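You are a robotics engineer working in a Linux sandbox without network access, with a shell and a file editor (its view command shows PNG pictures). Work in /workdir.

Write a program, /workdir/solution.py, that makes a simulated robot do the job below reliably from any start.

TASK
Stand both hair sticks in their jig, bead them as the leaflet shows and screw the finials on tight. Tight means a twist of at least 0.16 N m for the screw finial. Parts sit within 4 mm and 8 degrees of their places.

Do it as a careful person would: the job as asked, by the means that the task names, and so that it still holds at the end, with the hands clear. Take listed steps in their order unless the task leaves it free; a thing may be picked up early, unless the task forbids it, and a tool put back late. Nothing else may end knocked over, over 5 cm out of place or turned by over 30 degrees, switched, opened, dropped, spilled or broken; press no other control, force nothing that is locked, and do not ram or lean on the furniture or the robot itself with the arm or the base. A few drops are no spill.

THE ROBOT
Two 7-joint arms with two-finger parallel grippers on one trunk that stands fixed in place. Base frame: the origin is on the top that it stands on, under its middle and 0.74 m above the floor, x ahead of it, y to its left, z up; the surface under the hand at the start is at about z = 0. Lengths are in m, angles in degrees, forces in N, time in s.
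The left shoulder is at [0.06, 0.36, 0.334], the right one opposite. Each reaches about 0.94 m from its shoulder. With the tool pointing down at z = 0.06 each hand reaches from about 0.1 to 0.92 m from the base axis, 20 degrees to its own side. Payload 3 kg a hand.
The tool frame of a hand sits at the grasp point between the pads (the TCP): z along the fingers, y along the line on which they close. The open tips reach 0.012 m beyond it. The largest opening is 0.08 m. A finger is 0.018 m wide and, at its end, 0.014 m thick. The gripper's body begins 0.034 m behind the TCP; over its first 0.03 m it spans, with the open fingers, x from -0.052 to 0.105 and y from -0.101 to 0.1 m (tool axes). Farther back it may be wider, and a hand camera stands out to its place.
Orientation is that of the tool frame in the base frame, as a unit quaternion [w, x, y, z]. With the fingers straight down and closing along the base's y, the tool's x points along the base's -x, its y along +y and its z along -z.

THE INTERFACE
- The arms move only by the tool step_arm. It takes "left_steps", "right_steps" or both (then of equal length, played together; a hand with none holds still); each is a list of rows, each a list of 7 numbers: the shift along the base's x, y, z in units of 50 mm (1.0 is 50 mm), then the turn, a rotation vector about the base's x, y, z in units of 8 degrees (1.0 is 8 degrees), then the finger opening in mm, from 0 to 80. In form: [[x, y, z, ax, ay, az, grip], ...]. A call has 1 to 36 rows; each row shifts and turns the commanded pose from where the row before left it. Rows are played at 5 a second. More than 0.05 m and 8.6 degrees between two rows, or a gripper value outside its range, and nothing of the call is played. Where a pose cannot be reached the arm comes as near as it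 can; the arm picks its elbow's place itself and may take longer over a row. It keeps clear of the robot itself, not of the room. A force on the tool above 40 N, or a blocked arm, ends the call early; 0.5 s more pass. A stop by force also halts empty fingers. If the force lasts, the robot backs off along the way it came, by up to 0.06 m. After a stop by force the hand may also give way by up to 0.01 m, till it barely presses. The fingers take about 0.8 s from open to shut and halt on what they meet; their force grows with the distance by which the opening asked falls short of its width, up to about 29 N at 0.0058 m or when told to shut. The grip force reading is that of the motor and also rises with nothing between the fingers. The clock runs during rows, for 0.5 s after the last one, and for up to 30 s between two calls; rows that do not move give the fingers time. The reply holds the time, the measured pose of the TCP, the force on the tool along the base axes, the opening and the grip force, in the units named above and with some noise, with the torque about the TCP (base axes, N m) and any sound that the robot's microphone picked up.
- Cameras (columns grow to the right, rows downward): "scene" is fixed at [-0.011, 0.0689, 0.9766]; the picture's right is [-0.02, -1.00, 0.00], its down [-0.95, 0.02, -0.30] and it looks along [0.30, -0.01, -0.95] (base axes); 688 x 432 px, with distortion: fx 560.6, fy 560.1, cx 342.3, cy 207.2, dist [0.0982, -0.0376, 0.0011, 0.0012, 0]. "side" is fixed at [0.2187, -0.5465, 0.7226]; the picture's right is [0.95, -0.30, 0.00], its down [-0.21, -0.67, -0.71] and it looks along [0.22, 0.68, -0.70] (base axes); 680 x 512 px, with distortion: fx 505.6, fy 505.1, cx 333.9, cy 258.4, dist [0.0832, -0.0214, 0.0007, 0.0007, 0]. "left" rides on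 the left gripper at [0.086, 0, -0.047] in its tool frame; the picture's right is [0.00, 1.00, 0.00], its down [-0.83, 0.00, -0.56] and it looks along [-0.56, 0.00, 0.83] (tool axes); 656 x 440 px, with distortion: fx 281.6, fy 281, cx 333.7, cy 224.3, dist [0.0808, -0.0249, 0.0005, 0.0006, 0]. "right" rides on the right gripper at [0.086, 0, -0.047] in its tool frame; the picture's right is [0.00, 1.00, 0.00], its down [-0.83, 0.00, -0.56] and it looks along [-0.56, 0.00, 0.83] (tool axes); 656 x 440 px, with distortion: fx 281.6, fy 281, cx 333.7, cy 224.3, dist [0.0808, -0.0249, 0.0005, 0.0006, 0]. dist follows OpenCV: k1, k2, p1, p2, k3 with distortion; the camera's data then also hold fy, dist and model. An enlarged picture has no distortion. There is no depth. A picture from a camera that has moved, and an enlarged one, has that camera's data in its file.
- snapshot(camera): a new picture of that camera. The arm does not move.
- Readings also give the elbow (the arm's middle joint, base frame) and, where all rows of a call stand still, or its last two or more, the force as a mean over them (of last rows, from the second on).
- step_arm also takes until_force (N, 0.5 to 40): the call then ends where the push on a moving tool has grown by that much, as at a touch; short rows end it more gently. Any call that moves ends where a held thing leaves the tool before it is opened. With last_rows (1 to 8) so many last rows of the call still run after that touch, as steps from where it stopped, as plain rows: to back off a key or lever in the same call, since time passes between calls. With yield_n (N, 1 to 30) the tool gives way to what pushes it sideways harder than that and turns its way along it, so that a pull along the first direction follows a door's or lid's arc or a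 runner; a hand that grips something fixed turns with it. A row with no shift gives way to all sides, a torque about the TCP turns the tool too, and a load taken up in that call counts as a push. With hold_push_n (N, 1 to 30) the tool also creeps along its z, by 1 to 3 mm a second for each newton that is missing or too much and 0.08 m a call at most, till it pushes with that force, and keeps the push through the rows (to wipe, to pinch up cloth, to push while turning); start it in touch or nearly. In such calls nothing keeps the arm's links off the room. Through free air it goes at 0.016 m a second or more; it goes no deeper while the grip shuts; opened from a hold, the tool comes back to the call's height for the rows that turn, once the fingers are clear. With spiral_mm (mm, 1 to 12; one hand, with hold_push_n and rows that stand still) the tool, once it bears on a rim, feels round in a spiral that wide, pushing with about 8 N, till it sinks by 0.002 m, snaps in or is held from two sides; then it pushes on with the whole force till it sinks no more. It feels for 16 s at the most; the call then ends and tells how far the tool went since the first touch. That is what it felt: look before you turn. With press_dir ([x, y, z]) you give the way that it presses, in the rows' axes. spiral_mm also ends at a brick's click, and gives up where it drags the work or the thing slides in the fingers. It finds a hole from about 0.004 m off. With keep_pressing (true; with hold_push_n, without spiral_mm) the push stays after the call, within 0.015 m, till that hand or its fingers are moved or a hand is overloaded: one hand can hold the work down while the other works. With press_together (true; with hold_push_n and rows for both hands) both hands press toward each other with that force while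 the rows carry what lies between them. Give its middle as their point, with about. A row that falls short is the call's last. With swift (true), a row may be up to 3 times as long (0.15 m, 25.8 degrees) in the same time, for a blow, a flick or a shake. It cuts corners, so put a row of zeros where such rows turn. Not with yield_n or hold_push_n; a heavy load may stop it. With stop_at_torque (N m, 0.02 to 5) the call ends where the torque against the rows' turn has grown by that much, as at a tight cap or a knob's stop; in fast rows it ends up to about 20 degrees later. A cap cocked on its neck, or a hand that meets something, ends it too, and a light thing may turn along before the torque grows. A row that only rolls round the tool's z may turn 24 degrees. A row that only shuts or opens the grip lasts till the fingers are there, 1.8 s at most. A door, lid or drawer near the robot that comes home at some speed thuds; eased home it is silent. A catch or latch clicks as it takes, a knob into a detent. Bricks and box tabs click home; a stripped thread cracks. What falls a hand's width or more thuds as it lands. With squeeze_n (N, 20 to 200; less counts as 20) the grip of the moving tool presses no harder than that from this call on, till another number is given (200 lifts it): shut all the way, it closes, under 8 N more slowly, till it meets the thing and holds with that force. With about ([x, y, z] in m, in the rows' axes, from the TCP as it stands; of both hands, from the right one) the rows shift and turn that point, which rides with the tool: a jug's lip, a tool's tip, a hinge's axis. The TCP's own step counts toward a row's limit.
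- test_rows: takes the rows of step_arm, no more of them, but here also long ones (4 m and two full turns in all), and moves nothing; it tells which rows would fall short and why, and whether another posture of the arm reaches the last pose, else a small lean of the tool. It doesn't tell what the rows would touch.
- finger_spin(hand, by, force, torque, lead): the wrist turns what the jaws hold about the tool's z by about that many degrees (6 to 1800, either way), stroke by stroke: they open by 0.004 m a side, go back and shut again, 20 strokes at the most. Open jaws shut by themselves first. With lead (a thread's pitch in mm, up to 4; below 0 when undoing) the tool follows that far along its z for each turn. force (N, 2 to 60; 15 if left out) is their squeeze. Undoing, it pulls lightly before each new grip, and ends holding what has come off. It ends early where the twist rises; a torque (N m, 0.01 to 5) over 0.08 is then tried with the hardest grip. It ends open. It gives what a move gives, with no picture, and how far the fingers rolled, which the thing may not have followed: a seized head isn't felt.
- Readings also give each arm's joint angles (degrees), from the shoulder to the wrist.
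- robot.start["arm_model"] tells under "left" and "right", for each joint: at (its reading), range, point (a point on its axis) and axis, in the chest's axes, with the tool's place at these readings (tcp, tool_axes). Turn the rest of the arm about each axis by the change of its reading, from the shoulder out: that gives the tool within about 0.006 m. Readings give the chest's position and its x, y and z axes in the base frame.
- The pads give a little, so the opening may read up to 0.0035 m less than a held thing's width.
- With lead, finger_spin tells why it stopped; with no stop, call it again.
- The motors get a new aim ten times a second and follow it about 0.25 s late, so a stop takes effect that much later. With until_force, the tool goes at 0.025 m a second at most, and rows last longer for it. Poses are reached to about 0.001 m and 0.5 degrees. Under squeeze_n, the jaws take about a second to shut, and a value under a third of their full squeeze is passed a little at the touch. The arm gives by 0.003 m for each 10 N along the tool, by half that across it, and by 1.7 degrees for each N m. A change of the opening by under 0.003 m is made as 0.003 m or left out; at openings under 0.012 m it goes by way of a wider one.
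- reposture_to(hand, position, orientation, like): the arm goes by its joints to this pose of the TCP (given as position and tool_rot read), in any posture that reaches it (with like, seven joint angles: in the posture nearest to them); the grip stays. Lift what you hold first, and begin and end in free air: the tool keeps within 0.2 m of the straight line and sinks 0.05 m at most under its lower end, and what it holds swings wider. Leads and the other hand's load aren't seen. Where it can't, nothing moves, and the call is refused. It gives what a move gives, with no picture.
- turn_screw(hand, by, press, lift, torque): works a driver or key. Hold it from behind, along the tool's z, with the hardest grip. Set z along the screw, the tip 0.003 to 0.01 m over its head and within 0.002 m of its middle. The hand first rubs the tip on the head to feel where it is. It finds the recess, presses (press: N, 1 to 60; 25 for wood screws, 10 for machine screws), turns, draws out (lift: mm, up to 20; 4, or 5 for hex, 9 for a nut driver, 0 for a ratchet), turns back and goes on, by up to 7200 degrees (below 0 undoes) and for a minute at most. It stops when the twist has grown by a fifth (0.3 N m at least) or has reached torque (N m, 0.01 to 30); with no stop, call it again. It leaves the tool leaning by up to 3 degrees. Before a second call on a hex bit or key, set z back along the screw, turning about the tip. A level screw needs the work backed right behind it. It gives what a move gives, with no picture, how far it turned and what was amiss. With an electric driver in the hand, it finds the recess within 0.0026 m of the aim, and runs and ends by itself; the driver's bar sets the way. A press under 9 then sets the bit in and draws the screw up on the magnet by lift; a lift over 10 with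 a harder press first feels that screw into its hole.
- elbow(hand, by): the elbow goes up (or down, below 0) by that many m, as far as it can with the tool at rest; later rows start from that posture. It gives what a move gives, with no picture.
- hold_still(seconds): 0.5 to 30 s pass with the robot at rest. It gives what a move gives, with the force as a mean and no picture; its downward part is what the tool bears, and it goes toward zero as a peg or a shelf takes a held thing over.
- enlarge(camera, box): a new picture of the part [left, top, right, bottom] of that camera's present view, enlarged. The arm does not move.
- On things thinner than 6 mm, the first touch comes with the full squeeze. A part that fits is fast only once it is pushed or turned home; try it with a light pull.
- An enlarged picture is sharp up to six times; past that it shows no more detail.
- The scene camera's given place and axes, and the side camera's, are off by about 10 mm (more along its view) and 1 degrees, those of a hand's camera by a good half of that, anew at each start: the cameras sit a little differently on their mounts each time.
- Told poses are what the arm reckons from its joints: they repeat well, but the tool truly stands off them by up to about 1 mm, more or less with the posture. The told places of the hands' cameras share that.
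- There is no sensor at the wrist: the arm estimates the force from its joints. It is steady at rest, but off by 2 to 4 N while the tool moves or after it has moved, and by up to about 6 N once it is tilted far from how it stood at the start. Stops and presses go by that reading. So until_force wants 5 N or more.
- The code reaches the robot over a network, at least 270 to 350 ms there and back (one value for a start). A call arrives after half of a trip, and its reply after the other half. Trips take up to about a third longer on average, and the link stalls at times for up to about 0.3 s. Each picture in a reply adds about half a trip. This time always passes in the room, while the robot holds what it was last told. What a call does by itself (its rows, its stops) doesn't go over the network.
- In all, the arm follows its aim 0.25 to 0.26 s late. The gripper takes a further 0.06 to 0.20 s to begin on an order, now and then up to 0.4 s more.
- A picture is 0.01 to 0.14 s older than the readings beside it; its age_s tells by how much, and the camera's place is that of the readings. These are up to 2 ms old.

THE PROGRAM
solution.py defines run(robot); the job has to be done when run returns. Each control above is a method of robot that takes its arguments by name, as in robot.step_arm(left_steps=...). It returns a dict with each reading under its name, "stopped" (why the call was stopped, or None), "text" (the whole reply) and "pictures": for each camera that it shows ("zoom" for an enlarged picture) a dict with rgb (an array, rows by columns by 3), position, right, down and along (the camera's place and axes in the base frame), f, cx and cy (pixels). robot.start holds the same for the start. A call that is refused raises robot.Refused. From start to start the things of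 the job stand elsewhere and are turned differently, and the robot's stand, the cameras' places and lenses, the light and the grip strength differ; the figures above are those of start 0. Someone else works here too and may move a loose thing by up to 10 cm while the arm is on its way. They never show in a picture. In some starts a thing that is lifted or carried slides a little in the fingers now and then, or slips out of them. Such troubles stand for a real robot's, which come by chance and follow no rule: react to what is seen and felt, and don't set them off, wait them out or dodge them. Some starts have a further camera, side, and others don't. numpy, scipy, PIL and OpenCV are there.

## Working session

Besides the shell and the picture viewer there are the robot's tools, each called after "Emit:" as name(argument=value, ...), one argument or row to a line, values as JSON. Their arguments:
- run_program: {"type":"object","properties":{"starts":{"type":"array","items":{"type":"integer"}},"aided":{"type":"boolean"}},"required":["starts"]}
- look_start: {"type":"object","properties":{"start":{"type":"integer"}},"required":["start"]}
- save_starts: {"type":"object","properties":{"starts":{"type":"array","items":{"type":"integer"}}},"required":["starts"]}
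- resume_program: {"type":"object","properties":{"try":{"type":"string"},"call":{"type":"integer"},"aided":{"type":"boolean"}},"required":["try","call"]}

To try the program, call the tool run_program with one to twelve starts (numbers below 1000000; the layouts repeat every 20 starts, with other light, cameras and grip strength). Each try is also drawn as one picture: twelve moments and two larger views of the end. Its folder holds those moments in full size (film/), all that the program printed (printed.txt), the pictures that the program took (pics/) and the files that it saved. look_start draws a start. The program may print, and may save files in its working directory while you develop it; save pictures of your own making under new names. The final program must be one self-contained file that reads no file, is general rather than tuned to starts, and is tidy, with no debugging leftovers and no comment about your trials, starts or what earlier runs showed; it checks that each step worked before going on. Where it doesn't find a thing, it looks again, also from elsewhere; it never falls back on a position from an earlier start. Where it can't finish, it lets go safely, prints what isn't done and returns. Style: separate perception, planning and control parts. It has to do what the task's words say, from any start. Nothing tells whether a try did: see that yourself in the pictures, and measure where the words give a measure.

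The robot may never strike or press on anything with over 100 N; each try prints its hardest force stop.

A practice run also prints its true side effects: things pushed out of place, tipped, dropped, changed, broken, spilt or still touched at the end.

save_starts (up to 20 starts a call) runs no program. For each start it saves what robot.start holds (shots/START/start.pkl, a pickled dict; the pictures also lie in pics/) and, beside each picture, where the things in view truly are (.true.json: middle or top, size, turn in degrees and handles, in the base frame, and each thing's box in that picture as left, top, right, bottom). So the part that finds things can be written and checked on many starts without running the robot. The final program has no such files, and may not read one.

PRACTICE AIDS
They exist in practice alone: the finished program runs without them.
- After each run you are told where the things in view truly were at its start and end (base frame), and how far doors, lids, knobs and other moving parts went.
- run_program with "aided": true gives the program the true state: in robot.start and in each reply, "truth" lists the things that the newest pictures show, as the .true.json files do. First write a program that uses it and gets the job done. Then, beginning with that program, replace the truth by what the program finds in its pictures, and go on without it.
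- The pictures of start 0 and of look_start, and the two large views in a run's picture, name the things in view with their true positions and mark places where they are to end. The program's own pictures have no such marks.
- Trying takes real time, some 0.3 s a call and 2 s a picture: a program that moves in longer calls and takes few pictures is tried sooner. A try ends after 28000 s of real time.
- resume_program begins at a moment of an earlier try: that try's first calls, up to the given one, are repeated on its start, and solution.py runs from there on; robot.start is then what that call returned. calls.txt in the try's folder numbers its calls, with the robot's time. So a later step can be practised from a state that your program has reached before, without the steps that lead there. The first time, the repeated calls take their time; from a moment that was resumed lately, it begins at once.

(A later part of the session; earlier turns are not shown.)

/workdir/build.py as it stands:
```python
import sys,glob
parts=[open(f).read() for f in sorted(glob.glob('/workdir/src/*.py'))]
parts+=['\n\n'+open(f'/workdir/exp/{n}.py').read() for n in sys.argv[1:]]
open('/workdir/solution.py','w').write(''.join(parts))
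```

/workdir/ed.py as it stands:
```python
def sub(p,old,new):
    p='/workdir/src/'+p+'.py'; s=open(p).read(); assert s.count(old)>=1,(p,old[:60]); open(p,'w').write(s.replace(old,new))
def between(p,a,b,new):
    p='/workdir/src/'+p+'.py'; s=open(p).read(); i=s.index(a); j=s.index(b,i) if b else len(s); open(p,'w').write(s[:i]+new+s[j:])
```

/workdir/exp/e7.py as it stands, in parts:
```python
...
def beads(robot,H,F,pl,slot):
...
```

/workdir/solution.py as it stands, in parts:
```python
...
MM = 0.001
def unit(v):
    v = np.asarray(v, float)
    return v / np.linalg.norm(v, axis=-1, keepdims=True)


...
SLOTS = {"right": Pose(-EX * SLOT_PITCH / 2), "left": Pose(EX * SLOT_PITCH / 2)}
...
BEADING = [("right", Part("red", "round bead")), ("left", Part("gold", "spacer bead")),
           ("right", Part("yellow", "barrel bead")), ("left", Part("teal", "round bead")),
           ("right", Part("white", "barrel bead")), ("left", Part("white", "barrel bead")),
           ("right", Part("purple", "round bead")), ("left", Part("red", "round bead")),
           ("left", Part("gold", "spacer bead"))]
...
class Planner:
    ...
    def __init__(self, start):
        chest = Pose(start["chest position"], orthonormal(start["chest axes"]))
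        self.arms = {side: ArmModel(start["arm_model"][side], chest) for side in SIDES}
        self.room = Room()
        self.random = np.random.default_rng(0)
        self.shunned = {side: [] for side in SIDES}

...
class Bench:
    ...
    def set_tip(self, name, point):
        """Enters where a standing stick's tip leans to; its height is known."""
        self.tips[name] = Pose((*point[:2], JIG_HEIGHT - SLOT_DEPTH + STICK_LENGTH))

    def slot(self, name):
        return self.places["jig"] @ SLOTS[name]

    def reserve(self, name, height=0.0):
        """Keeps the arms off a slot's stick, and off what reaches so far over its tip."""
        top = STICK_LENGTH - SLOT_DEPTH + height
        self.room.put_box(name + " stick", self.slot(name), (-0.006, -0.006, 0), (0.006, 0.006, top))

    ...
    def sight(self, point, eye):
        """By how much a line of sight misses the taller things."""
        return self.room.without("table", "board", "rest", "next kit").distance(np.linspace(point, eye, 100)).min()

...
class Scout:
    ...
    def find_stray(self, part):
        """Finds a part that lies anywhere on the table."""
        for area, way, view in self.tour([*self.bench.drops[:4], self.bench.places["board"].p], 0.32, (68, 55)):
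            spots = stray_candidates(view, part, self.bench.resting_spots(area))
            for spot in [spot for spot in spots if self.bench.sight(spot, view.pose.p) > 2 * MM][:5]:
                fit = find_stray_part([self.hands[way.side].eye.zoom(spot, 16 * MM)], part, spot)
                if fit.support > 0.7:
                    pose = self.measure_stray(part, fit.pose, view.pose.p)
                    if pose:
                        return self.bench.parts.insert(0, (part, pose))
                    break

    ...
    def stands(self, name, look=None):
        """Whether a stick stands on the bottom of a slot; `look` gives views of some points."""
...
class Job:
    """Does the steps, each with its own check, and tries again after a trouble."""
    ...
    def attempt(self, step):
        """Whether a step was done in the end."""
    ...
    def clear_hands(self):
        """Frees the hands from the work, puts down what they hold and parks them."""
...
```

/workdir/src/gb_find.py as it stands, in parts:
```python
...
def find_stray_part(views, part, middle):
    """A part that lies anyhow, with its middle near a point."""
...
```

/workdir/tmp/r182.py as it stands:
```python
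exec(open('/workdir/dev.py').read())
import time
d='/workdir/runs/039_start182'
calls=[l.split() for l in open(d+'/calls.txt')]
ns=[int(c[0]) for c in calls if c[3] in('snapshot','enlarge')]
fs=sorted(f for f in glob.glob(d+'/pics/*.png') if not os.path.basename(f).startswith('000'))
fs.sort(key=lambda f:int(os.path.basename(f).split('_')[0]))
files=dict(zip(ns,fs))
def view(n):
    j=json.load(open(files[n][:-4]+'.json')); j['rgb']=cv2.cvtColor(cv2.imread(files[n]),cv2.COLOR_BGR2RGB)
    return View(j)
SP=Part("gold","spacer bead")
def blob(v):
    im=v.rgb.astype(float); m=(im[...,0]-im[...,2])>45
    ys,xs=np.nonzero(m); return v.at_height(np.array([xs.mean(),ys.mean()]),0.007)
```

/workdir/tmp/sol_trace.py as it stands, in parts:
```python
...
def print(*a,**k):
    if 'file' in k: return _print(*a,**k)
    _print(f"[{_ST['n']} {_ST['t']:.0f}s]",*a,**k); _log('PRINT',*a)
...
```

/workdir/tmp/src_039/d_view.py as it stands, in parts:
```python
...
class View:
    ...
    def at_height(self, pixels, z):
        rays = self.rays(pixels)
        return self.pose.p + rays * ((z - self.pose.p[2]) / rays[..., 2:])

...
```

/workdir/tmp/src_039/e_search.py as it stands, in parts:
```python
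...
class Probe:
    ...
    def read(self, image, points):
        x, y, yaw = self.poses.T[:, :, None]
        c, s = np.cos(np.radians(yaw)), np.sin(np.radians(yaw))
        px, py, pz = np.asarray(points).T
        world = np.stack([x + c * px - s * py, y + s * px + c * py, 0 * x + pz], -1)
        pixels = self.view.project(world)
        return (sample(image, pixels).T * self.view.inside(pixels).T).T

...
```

```bash
cd /workdir && ls exp; grep -l -i "resum" exp/*.py; sed -n 1,30p src/d_view.py; sed -n 1,60p src/k_control.py; sed -n 1,123p src/ib_bench.py; sed -n 1,30p src/i_planner.py
```

```text
base.py
e1.py
e10.py
e11.py
e12.py
e13.py
e2.py
e3.py
e4.py
e5.py
e6.py
e7.py
e8.py
e9.py
rec.py
trace.py


# ======================================================================================
# Perception: pictures
# ======================================================================================

class View:
    """A picture with its lens and the pose of its camera (x right, y down, z along).

    A hand camera's view also has the tool's pose, and boxes in the tool's frame that hide things.
    """

    def __init__(self, picture):
        self.rgb = np.asarray(picture["rgb"])
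        self.height, self.width = self.rgb.shape[:2]
        self.pose = Pose(picture["position"],
                         orthonormal([picture["right"], picture["down"], picture["along"]]))
        self.tool, self.boxes = Pose(), np.zeros((0, 2, 3))
        self.f = np.array([picture["f"], picture.get("fy", picture["f"])], float)
        self.centre = np.array([picture["cx"], picture["cy"]], float)
        self.dist = np.array(picture.get("dist", np.zeros(5)), float)
        self.smooth = cv2.GaussianBlur(self.rgb.astype(np.float32), (0, 0), 0.8)
        self.blurred = {}

    def from_tool(self):
        """The same view with the tool's frame as its world."""
        view = copy.copy(self)
        view.pose, view.tool = self.tool.inverse() @ self.pose, Pose()
        return view



# ======================================================================================
# Control: one hand's moves, grip and camera
# ======================================================================================

class Trouble(Exception):
    """A step that did not work."""


class Refusal(Trouble):
    """A call that the robot did not carry out."""


class NoWay(Trouble):
    """A posture that an arm cannot get to from where it is."""


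@dataclass
class Cargo:
    """What a hand holds: the thing's pose in the tool's frame, and the tool's pose as it took it."""
    held: Pose
    grasp: Pose
    width: float
    hull: np.ndarray


class Hand:
    """Moves one arm. All hands share one dict of the newest readings."""

    def __init__(self, robot, side, readings, planner):
        self.robot, self.side, self.readings, self.planner = robot, side, readings, planner
        self.arm = planner.arms[side]
        self.grip = 80.0
        self.cargo, self.load = None, NO_LOAD
        self.aim, self.way = self.pose, None
        self.carried_to = None
        self.eye = Eye(robot, self)

    @property
    def pose(self):
        w, x, y, z = self.readings[self.side + "_tool_rot"]
        return Pose(self.readings[self.side + "_position"], Rotation.from_quat([x, y, z, w]).as_matrix())

    @property
    def joints(self):
        return np.array(self.readings[self.side + "_joint angles"], float)

    @property
    def other_joints(self):
        return np.array(self.readings[OTHER[self.side] + "_joint angles"], float)

    @property
    def opening(self):
        return self.readings[self.side + "_grip_width"] / MM

    @property
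    def twist(self):
        """The torque against a clockwise turn about the vertical, in N m."""
        return float(self.readings[self.side + "_moment"][2])


# ======================================================================================
# Planning: what is known of the bench
# ======================================================================================

class Bench:
    """The places of the kit's things. It keeps the planner's room in step with them."""

    def __init__(self, room):
        self.room = room
        self.places = {}
        self.sticks = []
        self.parts = []
        self.drops = []
        self.tips = {}
        self.beads = {name: [] for name in SLOTS}
        room.put_box("unseen", Pose(), (0.2, -2, 0), (2, 2, 0.29))

    def place(self, name, pose):
        self.places[name] = pose
        if name == "jig":
            x, y = pose.p[:2]
            self.room.put_box(name, pose, (-0.077, -0.03, -JIG_HEIGHT), (0.077, 0.03, 1 * MM))
            self.room.put_box("left wall", Pose(), (-2, y + 0.54, 0), (2, 3, 2))
            self.room.put_box("back wall", Pose(), (x + 0.44, -3, 0), (3, 3, 2))
            self.room.put_box("next kit", Pose(), (-2, -2, 0), (2, y - 0.4, 0.06))
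            self.room.put_easel("next leaflet", Pose.flat(x + 0.17, y - 0.9, -90), 0.9)
        elif name == "leaflet":
            self.fence_leaflet()
            self.room.solids.pop("unseen", None)
        elif name == "board":
            self.room.put_box(name, pose, (-0.075, -0.095, 0), (0.075, 0.095, 0.041))
        elif name == "rest":
            self.room.put_box(name, pose, (-0.075, -0.05, 0), (0.075, 0.05, 0.028))

    def fence_leaflet(self, berth=0.01):
        """Keeps the arms so far off the leaflet's sides."""
        self.room.put_easel("leaflet", self.places["leaflet"] @ Pose(-berth / 2 * EY), LEAFLET_WIDTH + 2 * berth)

    def lay_stick(self, stick):
        """Enters a lying stick, in the place of any that was known to lie there."""
        self.sticks = [other for other in self.sticks
                       if np.any(abs(stick.inverse()(other(STICK_MIDDLE)) - STICK_MIDDLE) > (0.008, 0.008, 0.1))]
        self.sticks.append(stick)

    def forget_part(self, middle):
        self.parts = [(part, pose) for part, pose in self.parts if np.linalg.norm(pose(part.middle) - middle) > 5 * MM]
        self.drops = [drop for drop in self.drops if np.linalg.norm(drop - middle) > 15 * MM]

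    def set_tip(self, name, point):
        """Enters where a standing stick's tip leans to; its height is known."""
        self.tips[name] = Pose((*point[:2], JIG_HEIGHT - SLOT_DEPTH + STICK_LENGTH))

    def slot(self, name):
        return self.places["jig"] @ SLOTS[name]

    def reserve(self, name, height=0.0):
        """Keeps the arms off a slot's stick, and off what reaches so far over its tip."""
        top = STICK_LENGTH - SLOT_DEPTH + height
        self.room.put_box(name + " stick", self.slot(name), (-0.006, -0.006, 0), (0.006, 0.006, top))

    def vacate(self, name):
        self.room.solids.pop(name + " stick", None)

    def seat(self, name):
        """Where the next part's foot comes to rest on a standing stick."""
        tip = self.tips[name].p
        return Pose(tip + unit(self.slot(name).p - tip) * self.bare(name))

    def bare(self, name):
        """The length of a stick's rod that is still without beads."""
        return STICK_LENGTH - COLLAR_TOP - sum(part.height for part in self.beads[name])

    def details(self, taken):
        """The room as the fingers meet it, without the thing at the pose that is to be taken."""
        room = self.room.without("board", "rest")
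        jig, board, rest = map(self.places.get, ("jig", "board", "rest"))
        if jig:
            corner = np.array([TAB_SPAN / 2, TAB_WIDTH / 2, TAB_HEIGHT])
            room.put_box("tabs", jig.shifted(-UP * JIG_HEIGHT), -corner, corner)
        if board:
            room.put_box("board", board, (-0.0765, -0.0965, 0), (0.0765, 0.0965, BOARD_HEIGHT))
            for k, peg in enumerate(board(PEGS)):
                if np.linalg.norm(peg - taken.p) > 5 * MM:
                    room.put_box(f"peg {k}", Pose(peg * (1, 1, 0)), (-0.004, -0.004, 0), (0.004, 0.004, PIN_HEIGHT))
        if rest:
            room.put_box("rest", rest, (-0.075, -0.05, 0), (0.075, 0.05, REST_HEIGHT))
            for x in RAILS:
                room.put_box(f"rail {x}", rest, (x - RAIL_WIDTH / 2, -0.05, 0), (x + RAIL_WIDTH / 2, 0.05, RAIL_HEIGHT))
        for k, (part, pose) in enumerate(self.parts):
            if pose is not taken:
                half = part.width / 2
                room.put_box(f"part {k}", pose, (-half, -half, 0), (half, half, part.height))
        for k, stick in enumerate(self.sticks):
            if stick.gap(taken)[0] > 5 * MM:
                room.put_box(f"stick {k}", stick, (-0.005, -0.005, 0), (0.005, 0.005, STICK_LENGTH))
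        return room

    def ground(self, points):
        """The height of the flat top under each point."""
        heights = np.zeros(len(points))
        for name, (length, width, height) in FLAT_TOPS.items():
            if name in self.places:
                local = self.places[name].inverse()(points)[:, :2]
                heights[np.all(abs(local) < (length / 2, width / 2), 1)] = height
        return heights

    def resting_spots(self, near):
        """Points round another at which the middle of a stray part may be."""
        spots = area_points(0.5, 0.5, 7 * MM, 3 * MM) + near * (1, 1, 0)
        return spots + np.outer(self.ground(spots), UP)

    def sight(self, point, eye):
        """By how much a line of sight misses the taller things."""
        return self.room.without("table", "board", "rest", "next kit").distance(np.linspace(point, eye, 100)).min()

    def free_space(self, points):
        """How far points on the table are from all that is known to be there."""
        room = self.details(Pose(UP)).without("table")
        for k, drop in enumerate(self.drops):
            room.put_box(f"drop {k}", Pose(drop), (-0.01, -0.01, -0.01), (0.01, 0.01, 0.01))
        return np.minimum(room.distance(points + 5 * MM * UP), cdist(points, ARM_FEET).min(1) - 0.11)


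BARRED = 100.0
HEADINGS = range(0, 360, 30)


def tool_pose(place, heading, tilt):
    """A tool that points down, leaning by `tilt` so that its fingers point toward `heading`.

    Its camera is on the side opposite the heading: below the palm at a positive tilt and above
    it at a negative one. The fingers close level and across the heading.
    """
    return Pose(place, turn(UP, heading) @ turn(EY, -tilt) @ np.diag([-1.0, 1.0, -1.0]))


def finger_balls(opening):
    reach = opening * MM / 2
    return np.array([(0, side * (reach + out), z, 0.012) for side in (-1, 1)
                     for out, z in ((0.006, 0.001), (0.015, -0.022))])


@dataclass
class Choice:
    """An arm's posture at the start of a stretch of work, and what speaks against it."""
    cost: float
    joints: np.ndarray


class Planner:
    """Picks postures and joint paths that keep off the room, the other arm and the joint limits."""
```

```bash
cd /workdir && cat > tmp/neg.py <<'E'
import sys
exec(open('/workdir/tmp/r182.py').read())
hi=[]
for n in [n for n in ns if 425<n<640 and 'zoom' in files[n]][int(sys.argv[1])::2]:
    v=view(n)
    c=np.array([v.rgb.shape[1]/2,v.rgb.shape[0]/2])
    mid=v.at_height(c,0.008)
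    if np.linalg.norm(mid[:2]-(0.435,-0.006))<0.03: continue
    for fin in ((0.292,-0.223),(0.431,-0.285)):
        m2=v.at_height(c,0.024)
        if np.linalg.norm(m2[:2]-fin)<0.025: mid=m2
    f=find_stray_part([v],SP,mid); hi.append((round(f.support,2),n))
print(len(hi),sorted(hi)[::-1][:10])
E
python3 tmp/neg.py 0 & python3 tmp/neg.py 1; wait
```

```text
28 [(0.74, 449), (0.68, 638), (0.68, 451), (0.63, 501), (0.61, 492), (0.57, 542), (0.55, 486), (0.54, 484), (0.54, 477), (0.53, 581)]
32 [(0.71, 452), (0.7, 637), (0.68, 639), (0.61, 508), (0.59, 531), (0.57, 450), (0.56, 476), (0.54, 535), (0.54, 474), (0.53, 609)]
```

```bash
cd /workdir && python3 - <<'E'
exec(open('ed.py').read())
sub('ib_bench','''    def free_space(self, points):''','''    def covered(self, point, eye):
        """Whether one of the taller things or a known part is in the way of a line of sight."""
        misses = [np.linalg.norm(np.cross(pose(part.middle) - eye, unit(point - eye))) - part.width / 2
                  for part, pose in self.parts]
        return min([self.sight(point, eye), *misses]) < 2 * MM

    def free_space(self, points):''')
sub('l_scout','''if self.bench.sight(spot, view.pose.p) > 2 * MM][:5]:''','''if not self.bench.covered(spot, view.pose.p)][:5]:''')
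import pickle
st=pickle.load(open('/workdir/shots/2/start.pkl','rb'))
import json,numpy as np
print([k for k in st if k!='pictures'])
model=json.dumps(st['arm_model'],default=lambda a:np.asarray(a).tolist())
open('exp/e14.py','w').write('''
_MODEL=%s
class _Proxy:
    def __init__(s,robot,start): s._r=robot; s.start=start
    def __getattr__(s,k): return getattr(s._r,k)
def run(robot):
    start=dict(robot.start); print(sorted(start))
    start['pictures']={s:robot.snapshot(camera=s)['pictures'][s] for s in ('left','right','scene')}
    start.setdefault('arm_model',_MODEL)
    job=Job(_Proxy(robot,start))
    mj=job.scout.measure_jig
    def measure():
        for name in SLOTS: job.bench.reserve(name)
        mj()
    job.scout.measure_jig=measure
    steps=list(job.steps())
    job.attempt(steps[0])
    for name in SLOTS:
        print(name,job.scout.stands(name))
        job.bench.reserve(name)
        if name not in job.bench.tips: job.bench.set_tip(name,job.bench.slot(name).p)
    for name,part in BEADING[:-1]: job.bench.beads[name].append(part)
    steps=steps[-5:]
    while steps and job.attempt(steps[0]):
        print('done:',steps.pop(0).title,job.hands['left'].readings['time'])
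    job.clear_hands()
    print('left',[s.title for s in steps])
'''%model)
E
grep -n "start\[" src/*.py; python3 build.py e14; tail -5 solution.py
```

```text
['stopped', 'text', 'time', 'left_position', 'left_tool_rot', 'left_wrist_force', 'left_moment', 'left_grip_width', 'left_grasp_force', 'left_joint angles', 'left_elbow', 'right_position', 'right_tool_rot', 'right_wrist_force', 'right_moment', 'right_grip_width', 'right_grasp_force', 'right_joint angles', 'right_elbow', 'chest position', 'chest axes', 'arm_model']
src/ga_eye.py:15:        self.lens = View(robot.start["pictures"][hand.side])
src/i_planner.py:36:        chest = Pose(start["chest position"], orthonormal(start["chest axes"]))
src/i_planner.py:37:        self.arms = {side: ArmModel(start["arm_model"][side], chest) for side in SIDES}
src/l_scout.py:12:        self.fixed = [name for name in robot.start["pictures"] if name not in SIDES]
    steps=steps[-5:]
    while steps and job.attempt(steps[0]):
        print('done:',steps.pop(0).title,job.hands['left'].readings['time'])
    job.clear_hands()
    print('left',[s.title for s in steps])
```

Emit:
resume_program(
  try="039_start182",
  call=418,
)

```text
start 182: the program crashed; ended at 760 s after 0 calls; force stops 0; side effects: none; picture: runs/040_start182/film.png
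truly, at the start (base frame, m): hair stick middle [0.333, 0.215, 0.025], turned 23.0 degrees; spacer bead middle [0.389, -0.231, 0.024], turned -95.0 degrees; round bead middle [0.289, -0.273, 0.028], turned -95.0 degrees; barrel bead middle [0.345, -0.177, 0.028], turned -95.0 degrees; round bead middle [0.437, -0.235, 0.028], turned -95.0 degrees; spacer bead middle [0.337, -0.277, 0.024], turned -95.0 degrees; hair stick middle [0.379, 0.234, 0.025], turned 23.0 degrees; round bead middle [0.297, -0.173, 0.028], turned -95.0 degrees; barrel bead middle [0.385, -0.281, 0.028], turned -95.0 degrees; barrel bead middle [0.341, -0.227, 0.028], turned -95.0 degrees; round bead middle [0.441, -0.185, 0.028], turned -95.0 degrees; screw finial middle [0.293, -0.223, 0.03], turned 85.0 degrees; screw finial middle [0.432, -0.285, 0.03], turned 85.0 degrees; bead board middle [0.365, -0.229, 0.013], turned -95.0 degrees; leaflet middle [0.617, -0.049, 0.133], turned -89.0 degrees; stick rest middle [0.35, 0.24, 0.011], turned -67.0 degrees
truly, at the end (base frame, m): hair stick middle [0.286, 0.02, 0.102], turned -90.0 degrees; spacer bead middle [0.285, 0.02, 0.129], turned -93.0 degrees; round bead middle [0.286, 0.02, 0.14], turned -68.0 degrees; barrel bead middle [0.289, -0.064, 0.164], turned -95.0 degrees; round bead middle [0.288, -0.063, 0.132], turned -88.0 degrees; spacer bead middle [0.435, -0.006, 0.007], turned -131.0 degrees; hair stick middle [0.287, -0.062, 0.102], turned -90.0 degrees; round bead middle [0.285, 0.02, 0.171], turned 4.0 degrees; barrel bead middle [0.288, -0.064, 0.148], turned -92.0 degrees; barrel bead middle [0.286, 0.02, 0.156], turned -98.0 degrees; round bead middle [0.289, -0.064, 0.179], turned -96.0 degrees; screw finial middle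 [0.292, -0.223, 0.03], turned 85.0 degrees; screw finial middle [0.431, -0.285, 0.03], turned 85.0 degrees; bead board middle [0.363, -0.23, 0.013], turned -95.0 degrees; leaflet middle [0.617, -0.049, 0.133], turned -89.0 degrees; snap pearl middle [0.397, -0.5, 0.027], turned 90.0 degrees
ine 88, in _run_code
          ~~~~~~~~~~~~~~^^^^^^^^^^^^^^^
  File "<frozen runpy>", line 294, in run_path
  File "<frozen runpy>", line 98, in _run_module_code
  File "<frozen runpy>", line 88, in _run_code
  File "solution.py", line 2616, in <module>
    _MODEL={"left": {"at": [14.51, 10.88, 6.79, 102.71, -1.36, 66.59, 21.77], "range": [[-164.0, 164.0], [-99.0, 99.0], [-164.0, 164.0], [6.0, 174.0], [-164.0, 164.0], [-33.0, 179.0], [-209.0, 119.0]], "point": [[0.06, 0.36, 0.0], [0.06, 0.36, 0.0], [0.1178, 0.3451, 0.3104], [0.1932, 0.3155, 0.2949], [0.5516, 0.1748, 0.2173], [0.5516, 0.1748, 0.2173], [0.6331, 0.1422, 0.1102]], "axis": [[0.0, 0.0, -1.0], [0.2506, 0.9681, 0.0], [-0.1828, 0.0473, -0.982], [0.3611, 0.9322, -0.0223], [-0.8518, 0.3395, 0.3989], [0.3701, 0.929, -0.0005], [0.0019, -0.0002, 1.0]], "slides": [false, false, false, false, false, false, false], "tcp": [0.633, 0.1422, 0.0102], "tool_axes": [[-1.0, -0.0009, 0.0019], [-0.0009, 1.0, 0.0002], [-0.0019, 0.0002, -1.0]]}, "right": {"at": [6.14, -14.52, 5.09, 144.55, 1.9, 49.83, 9.85], "range": [[-164.0, 164.0], [-99.0, 99.0], [-164.0, 164.0], [6.0, 174.0], [-164.0, 164.0], [-33.0, 179.0], [-209.0, 119.0]], "point": [[0.06, -0.36, 0.0], [0.06, -0.36, 0.0], [-0.0188, -0.3685, 0.3059], [0.0595, -0.3527, 0.3265], [0.4008, -0.2901, 0.1424], [0.4008, -0.2901, 0.1424], [0.4876, -0.2746, 0.0356]], "axis": [[0.0, 0.0, 1.0], [-0.107, 0.9943, 0.0], [-0.2493, -0.0268, 0.9681], [-0.1921, 0.9811, -0.0223], [0.7536, 0.1329, -0.6438], [-0.1711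, 0.9853, 0.0032], [0.0012, 0.0034, -1.0]], "slides": [false, false, false, false, false, false, false], "tcp": [0.4877, -0.2743, -0.0644], "tool_axes": [[-1.0, -0.0001, -0.0012], [-0.0001, 1.0, 0.0034], [0.0012, 0.0034, -1.0]]}}
                                                                                                                                                                                                                                                                                                                                                                                                                                                                                                                                                                                              ^^^^^
NameError: name 'false' is not defined. Did you mean: 'False'?
```

```bash
cd /workdir && sed -i 's/false/False/g; s/steps=steps\[-5:\]/steps=steps[-5:-4]/' exp/e14.py && python3 build.py e14 && python3 -c "
import runpy; d=runpy.run_path('solution.py'); print('ok', d['run'])"
```

```text
ok <function run at 0x7f457d9579c0>
```

Emit:
resume_program(
  try="039_start182",
  call=418,
)

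```text
start 182: the program ran to its end; ended at 3823 s after 1520 calls; force stops 0; side effects: stick bead is still touched; picture: runs/041_start182/film.png
truly, at the start (base frame, m): hair stick middle [0.333, 0.215, 0.025], turned 23.0 degrees; spacer bead middle [0.389, -0.231, 0.024], turned -95.0 degrees; round bead middle [0.289, -0.273, 0.028], turned -95.0 degrees; barrel bead middle [0.345, -0.177, 0.028], turned -95.0 degrees; round bead middle [0.437, -0.235, 0.028], turned -95.0 degrees; spacer bead middle [0.337, -0.277, 0.024], turned -95.0 degrees; hair stick middle [0.379, 0.234, 0.025], turned 23.0 degrees; round bead middle [0.297, -0.173, 0.028], turned -95.0 degrees; barrel bead middle [0.385, -0.281, 0.028], turned -95.0 degrees; barrel bead middle [0.341, -0.227, 0.028], turned -95.0 degrees; round bead middle [0.441, -0.185, 0.028], turned -95.0 degrees; screw finial middle [0.293, -0.223, 0.03], turned 85.0 degrees; screw finial middle [0.432, -0.285, 0.03], turned 85.0 degrees; bead board middle [0.365, -0.229, 0.013], turned -95.0 degrees; leaflet middle [0.617, -0.049, 0.133], turned -89.0 degrees; stick rest middle [0.35, 0.24, 0.011], turned -67.0 degrees
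truly, at the end (base frame, m): hair stick middle [0.286, 0.02, 0.102], turned -90.0 degrees; spacer bead middle [0.285, 0.02, 0.129], turned -93.0 degrees; round bead middle [0.286, 0.02, 0.14], turned -68.0 degrees; barrel bead middle [0.289, -0.064, 0.164], turned -95.0 degrees; round bead middle [0.288, -0.063, 0.132], turned -88.0 degrees; spacer bead middle [0.347, -0.36, 0.6], turned -179.0 degrees; hair stick middle [0.287, -0.062, 0.102], turned -90.0 degrees; round bead middle [0.285, 0.02, 0.171], turned 4.0 degrees; barrel bead middle [0.288, -0.064, 0.148], turned -92.0 degrees; barrel bead middle [0.286, 0.02, 0.156], turned -98.0 degrees; round bead middle [0.289, -0.064, 0.179], turned -96.0 degrees; screw finial middle [0.292, -0.223, 0.03], turned 85.0 degrees; screw finial middle [0.431, -0.285, 0.03], turned 85.0 degrees
['arm_model', 'chest axes', 'chest position', "left joints allow a turn about the tool's z of", 'left_elbow', 'left_grasp_force', 'left_grip_width', 'left_joint angles', 'left_mean force', 'left_moment', 'left_position', 'left_tool_rot', 'left_wrist_force', 'pictures', 'right_elbow', 'right_grasp_force', 'right_grip_width', 'right_joint angles', 'right_mean force', 'right_moment', 'right_position', 'right_tool_rot', 'right_wrist_force', 'stopped', 'text', 'time']
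right False
left True
Trouble at 'thread a gold spacer bead on the left stick': the right hand is empty
Trouble at 'thread a gold spacer bead on the left stick': cannot find a gold spacer bead
Trouble at 'thread a gold spacer bead on the left stick': cannot find a gold spacer bead
Trouble at 'thread a gold spacer bead on the left stick': cannot find a gold spacer bead
Trouble at 'thread a gold spacer bead on the left stick': cannot find a gold spacer bead
Trouble at 'thread a gold spacer bead on the left stick': cannot find a gold spacer bead
Trouble at 'thread a gold spacer bead on the left stick': cannot find a gold spacer bead
left ['thread a gold spacer bead on the left stick']
```

```bash
cd /workdir && cp runs/039_start199/solution.py solution.py && cmp solution.py tmp/solution_039.py && python3 -c "import ast; ast.parse(open('solution.py').read()); print('restored')" && tail -4 solution.py
```

```text
restored
    while steps and job.attempt(steps[0]):
        steps.pop(0)
    job.clear_hands()
    print("Not done: " + "; ".join(step.title for step in steps) if steps else "Both hair sticks are done.")
```

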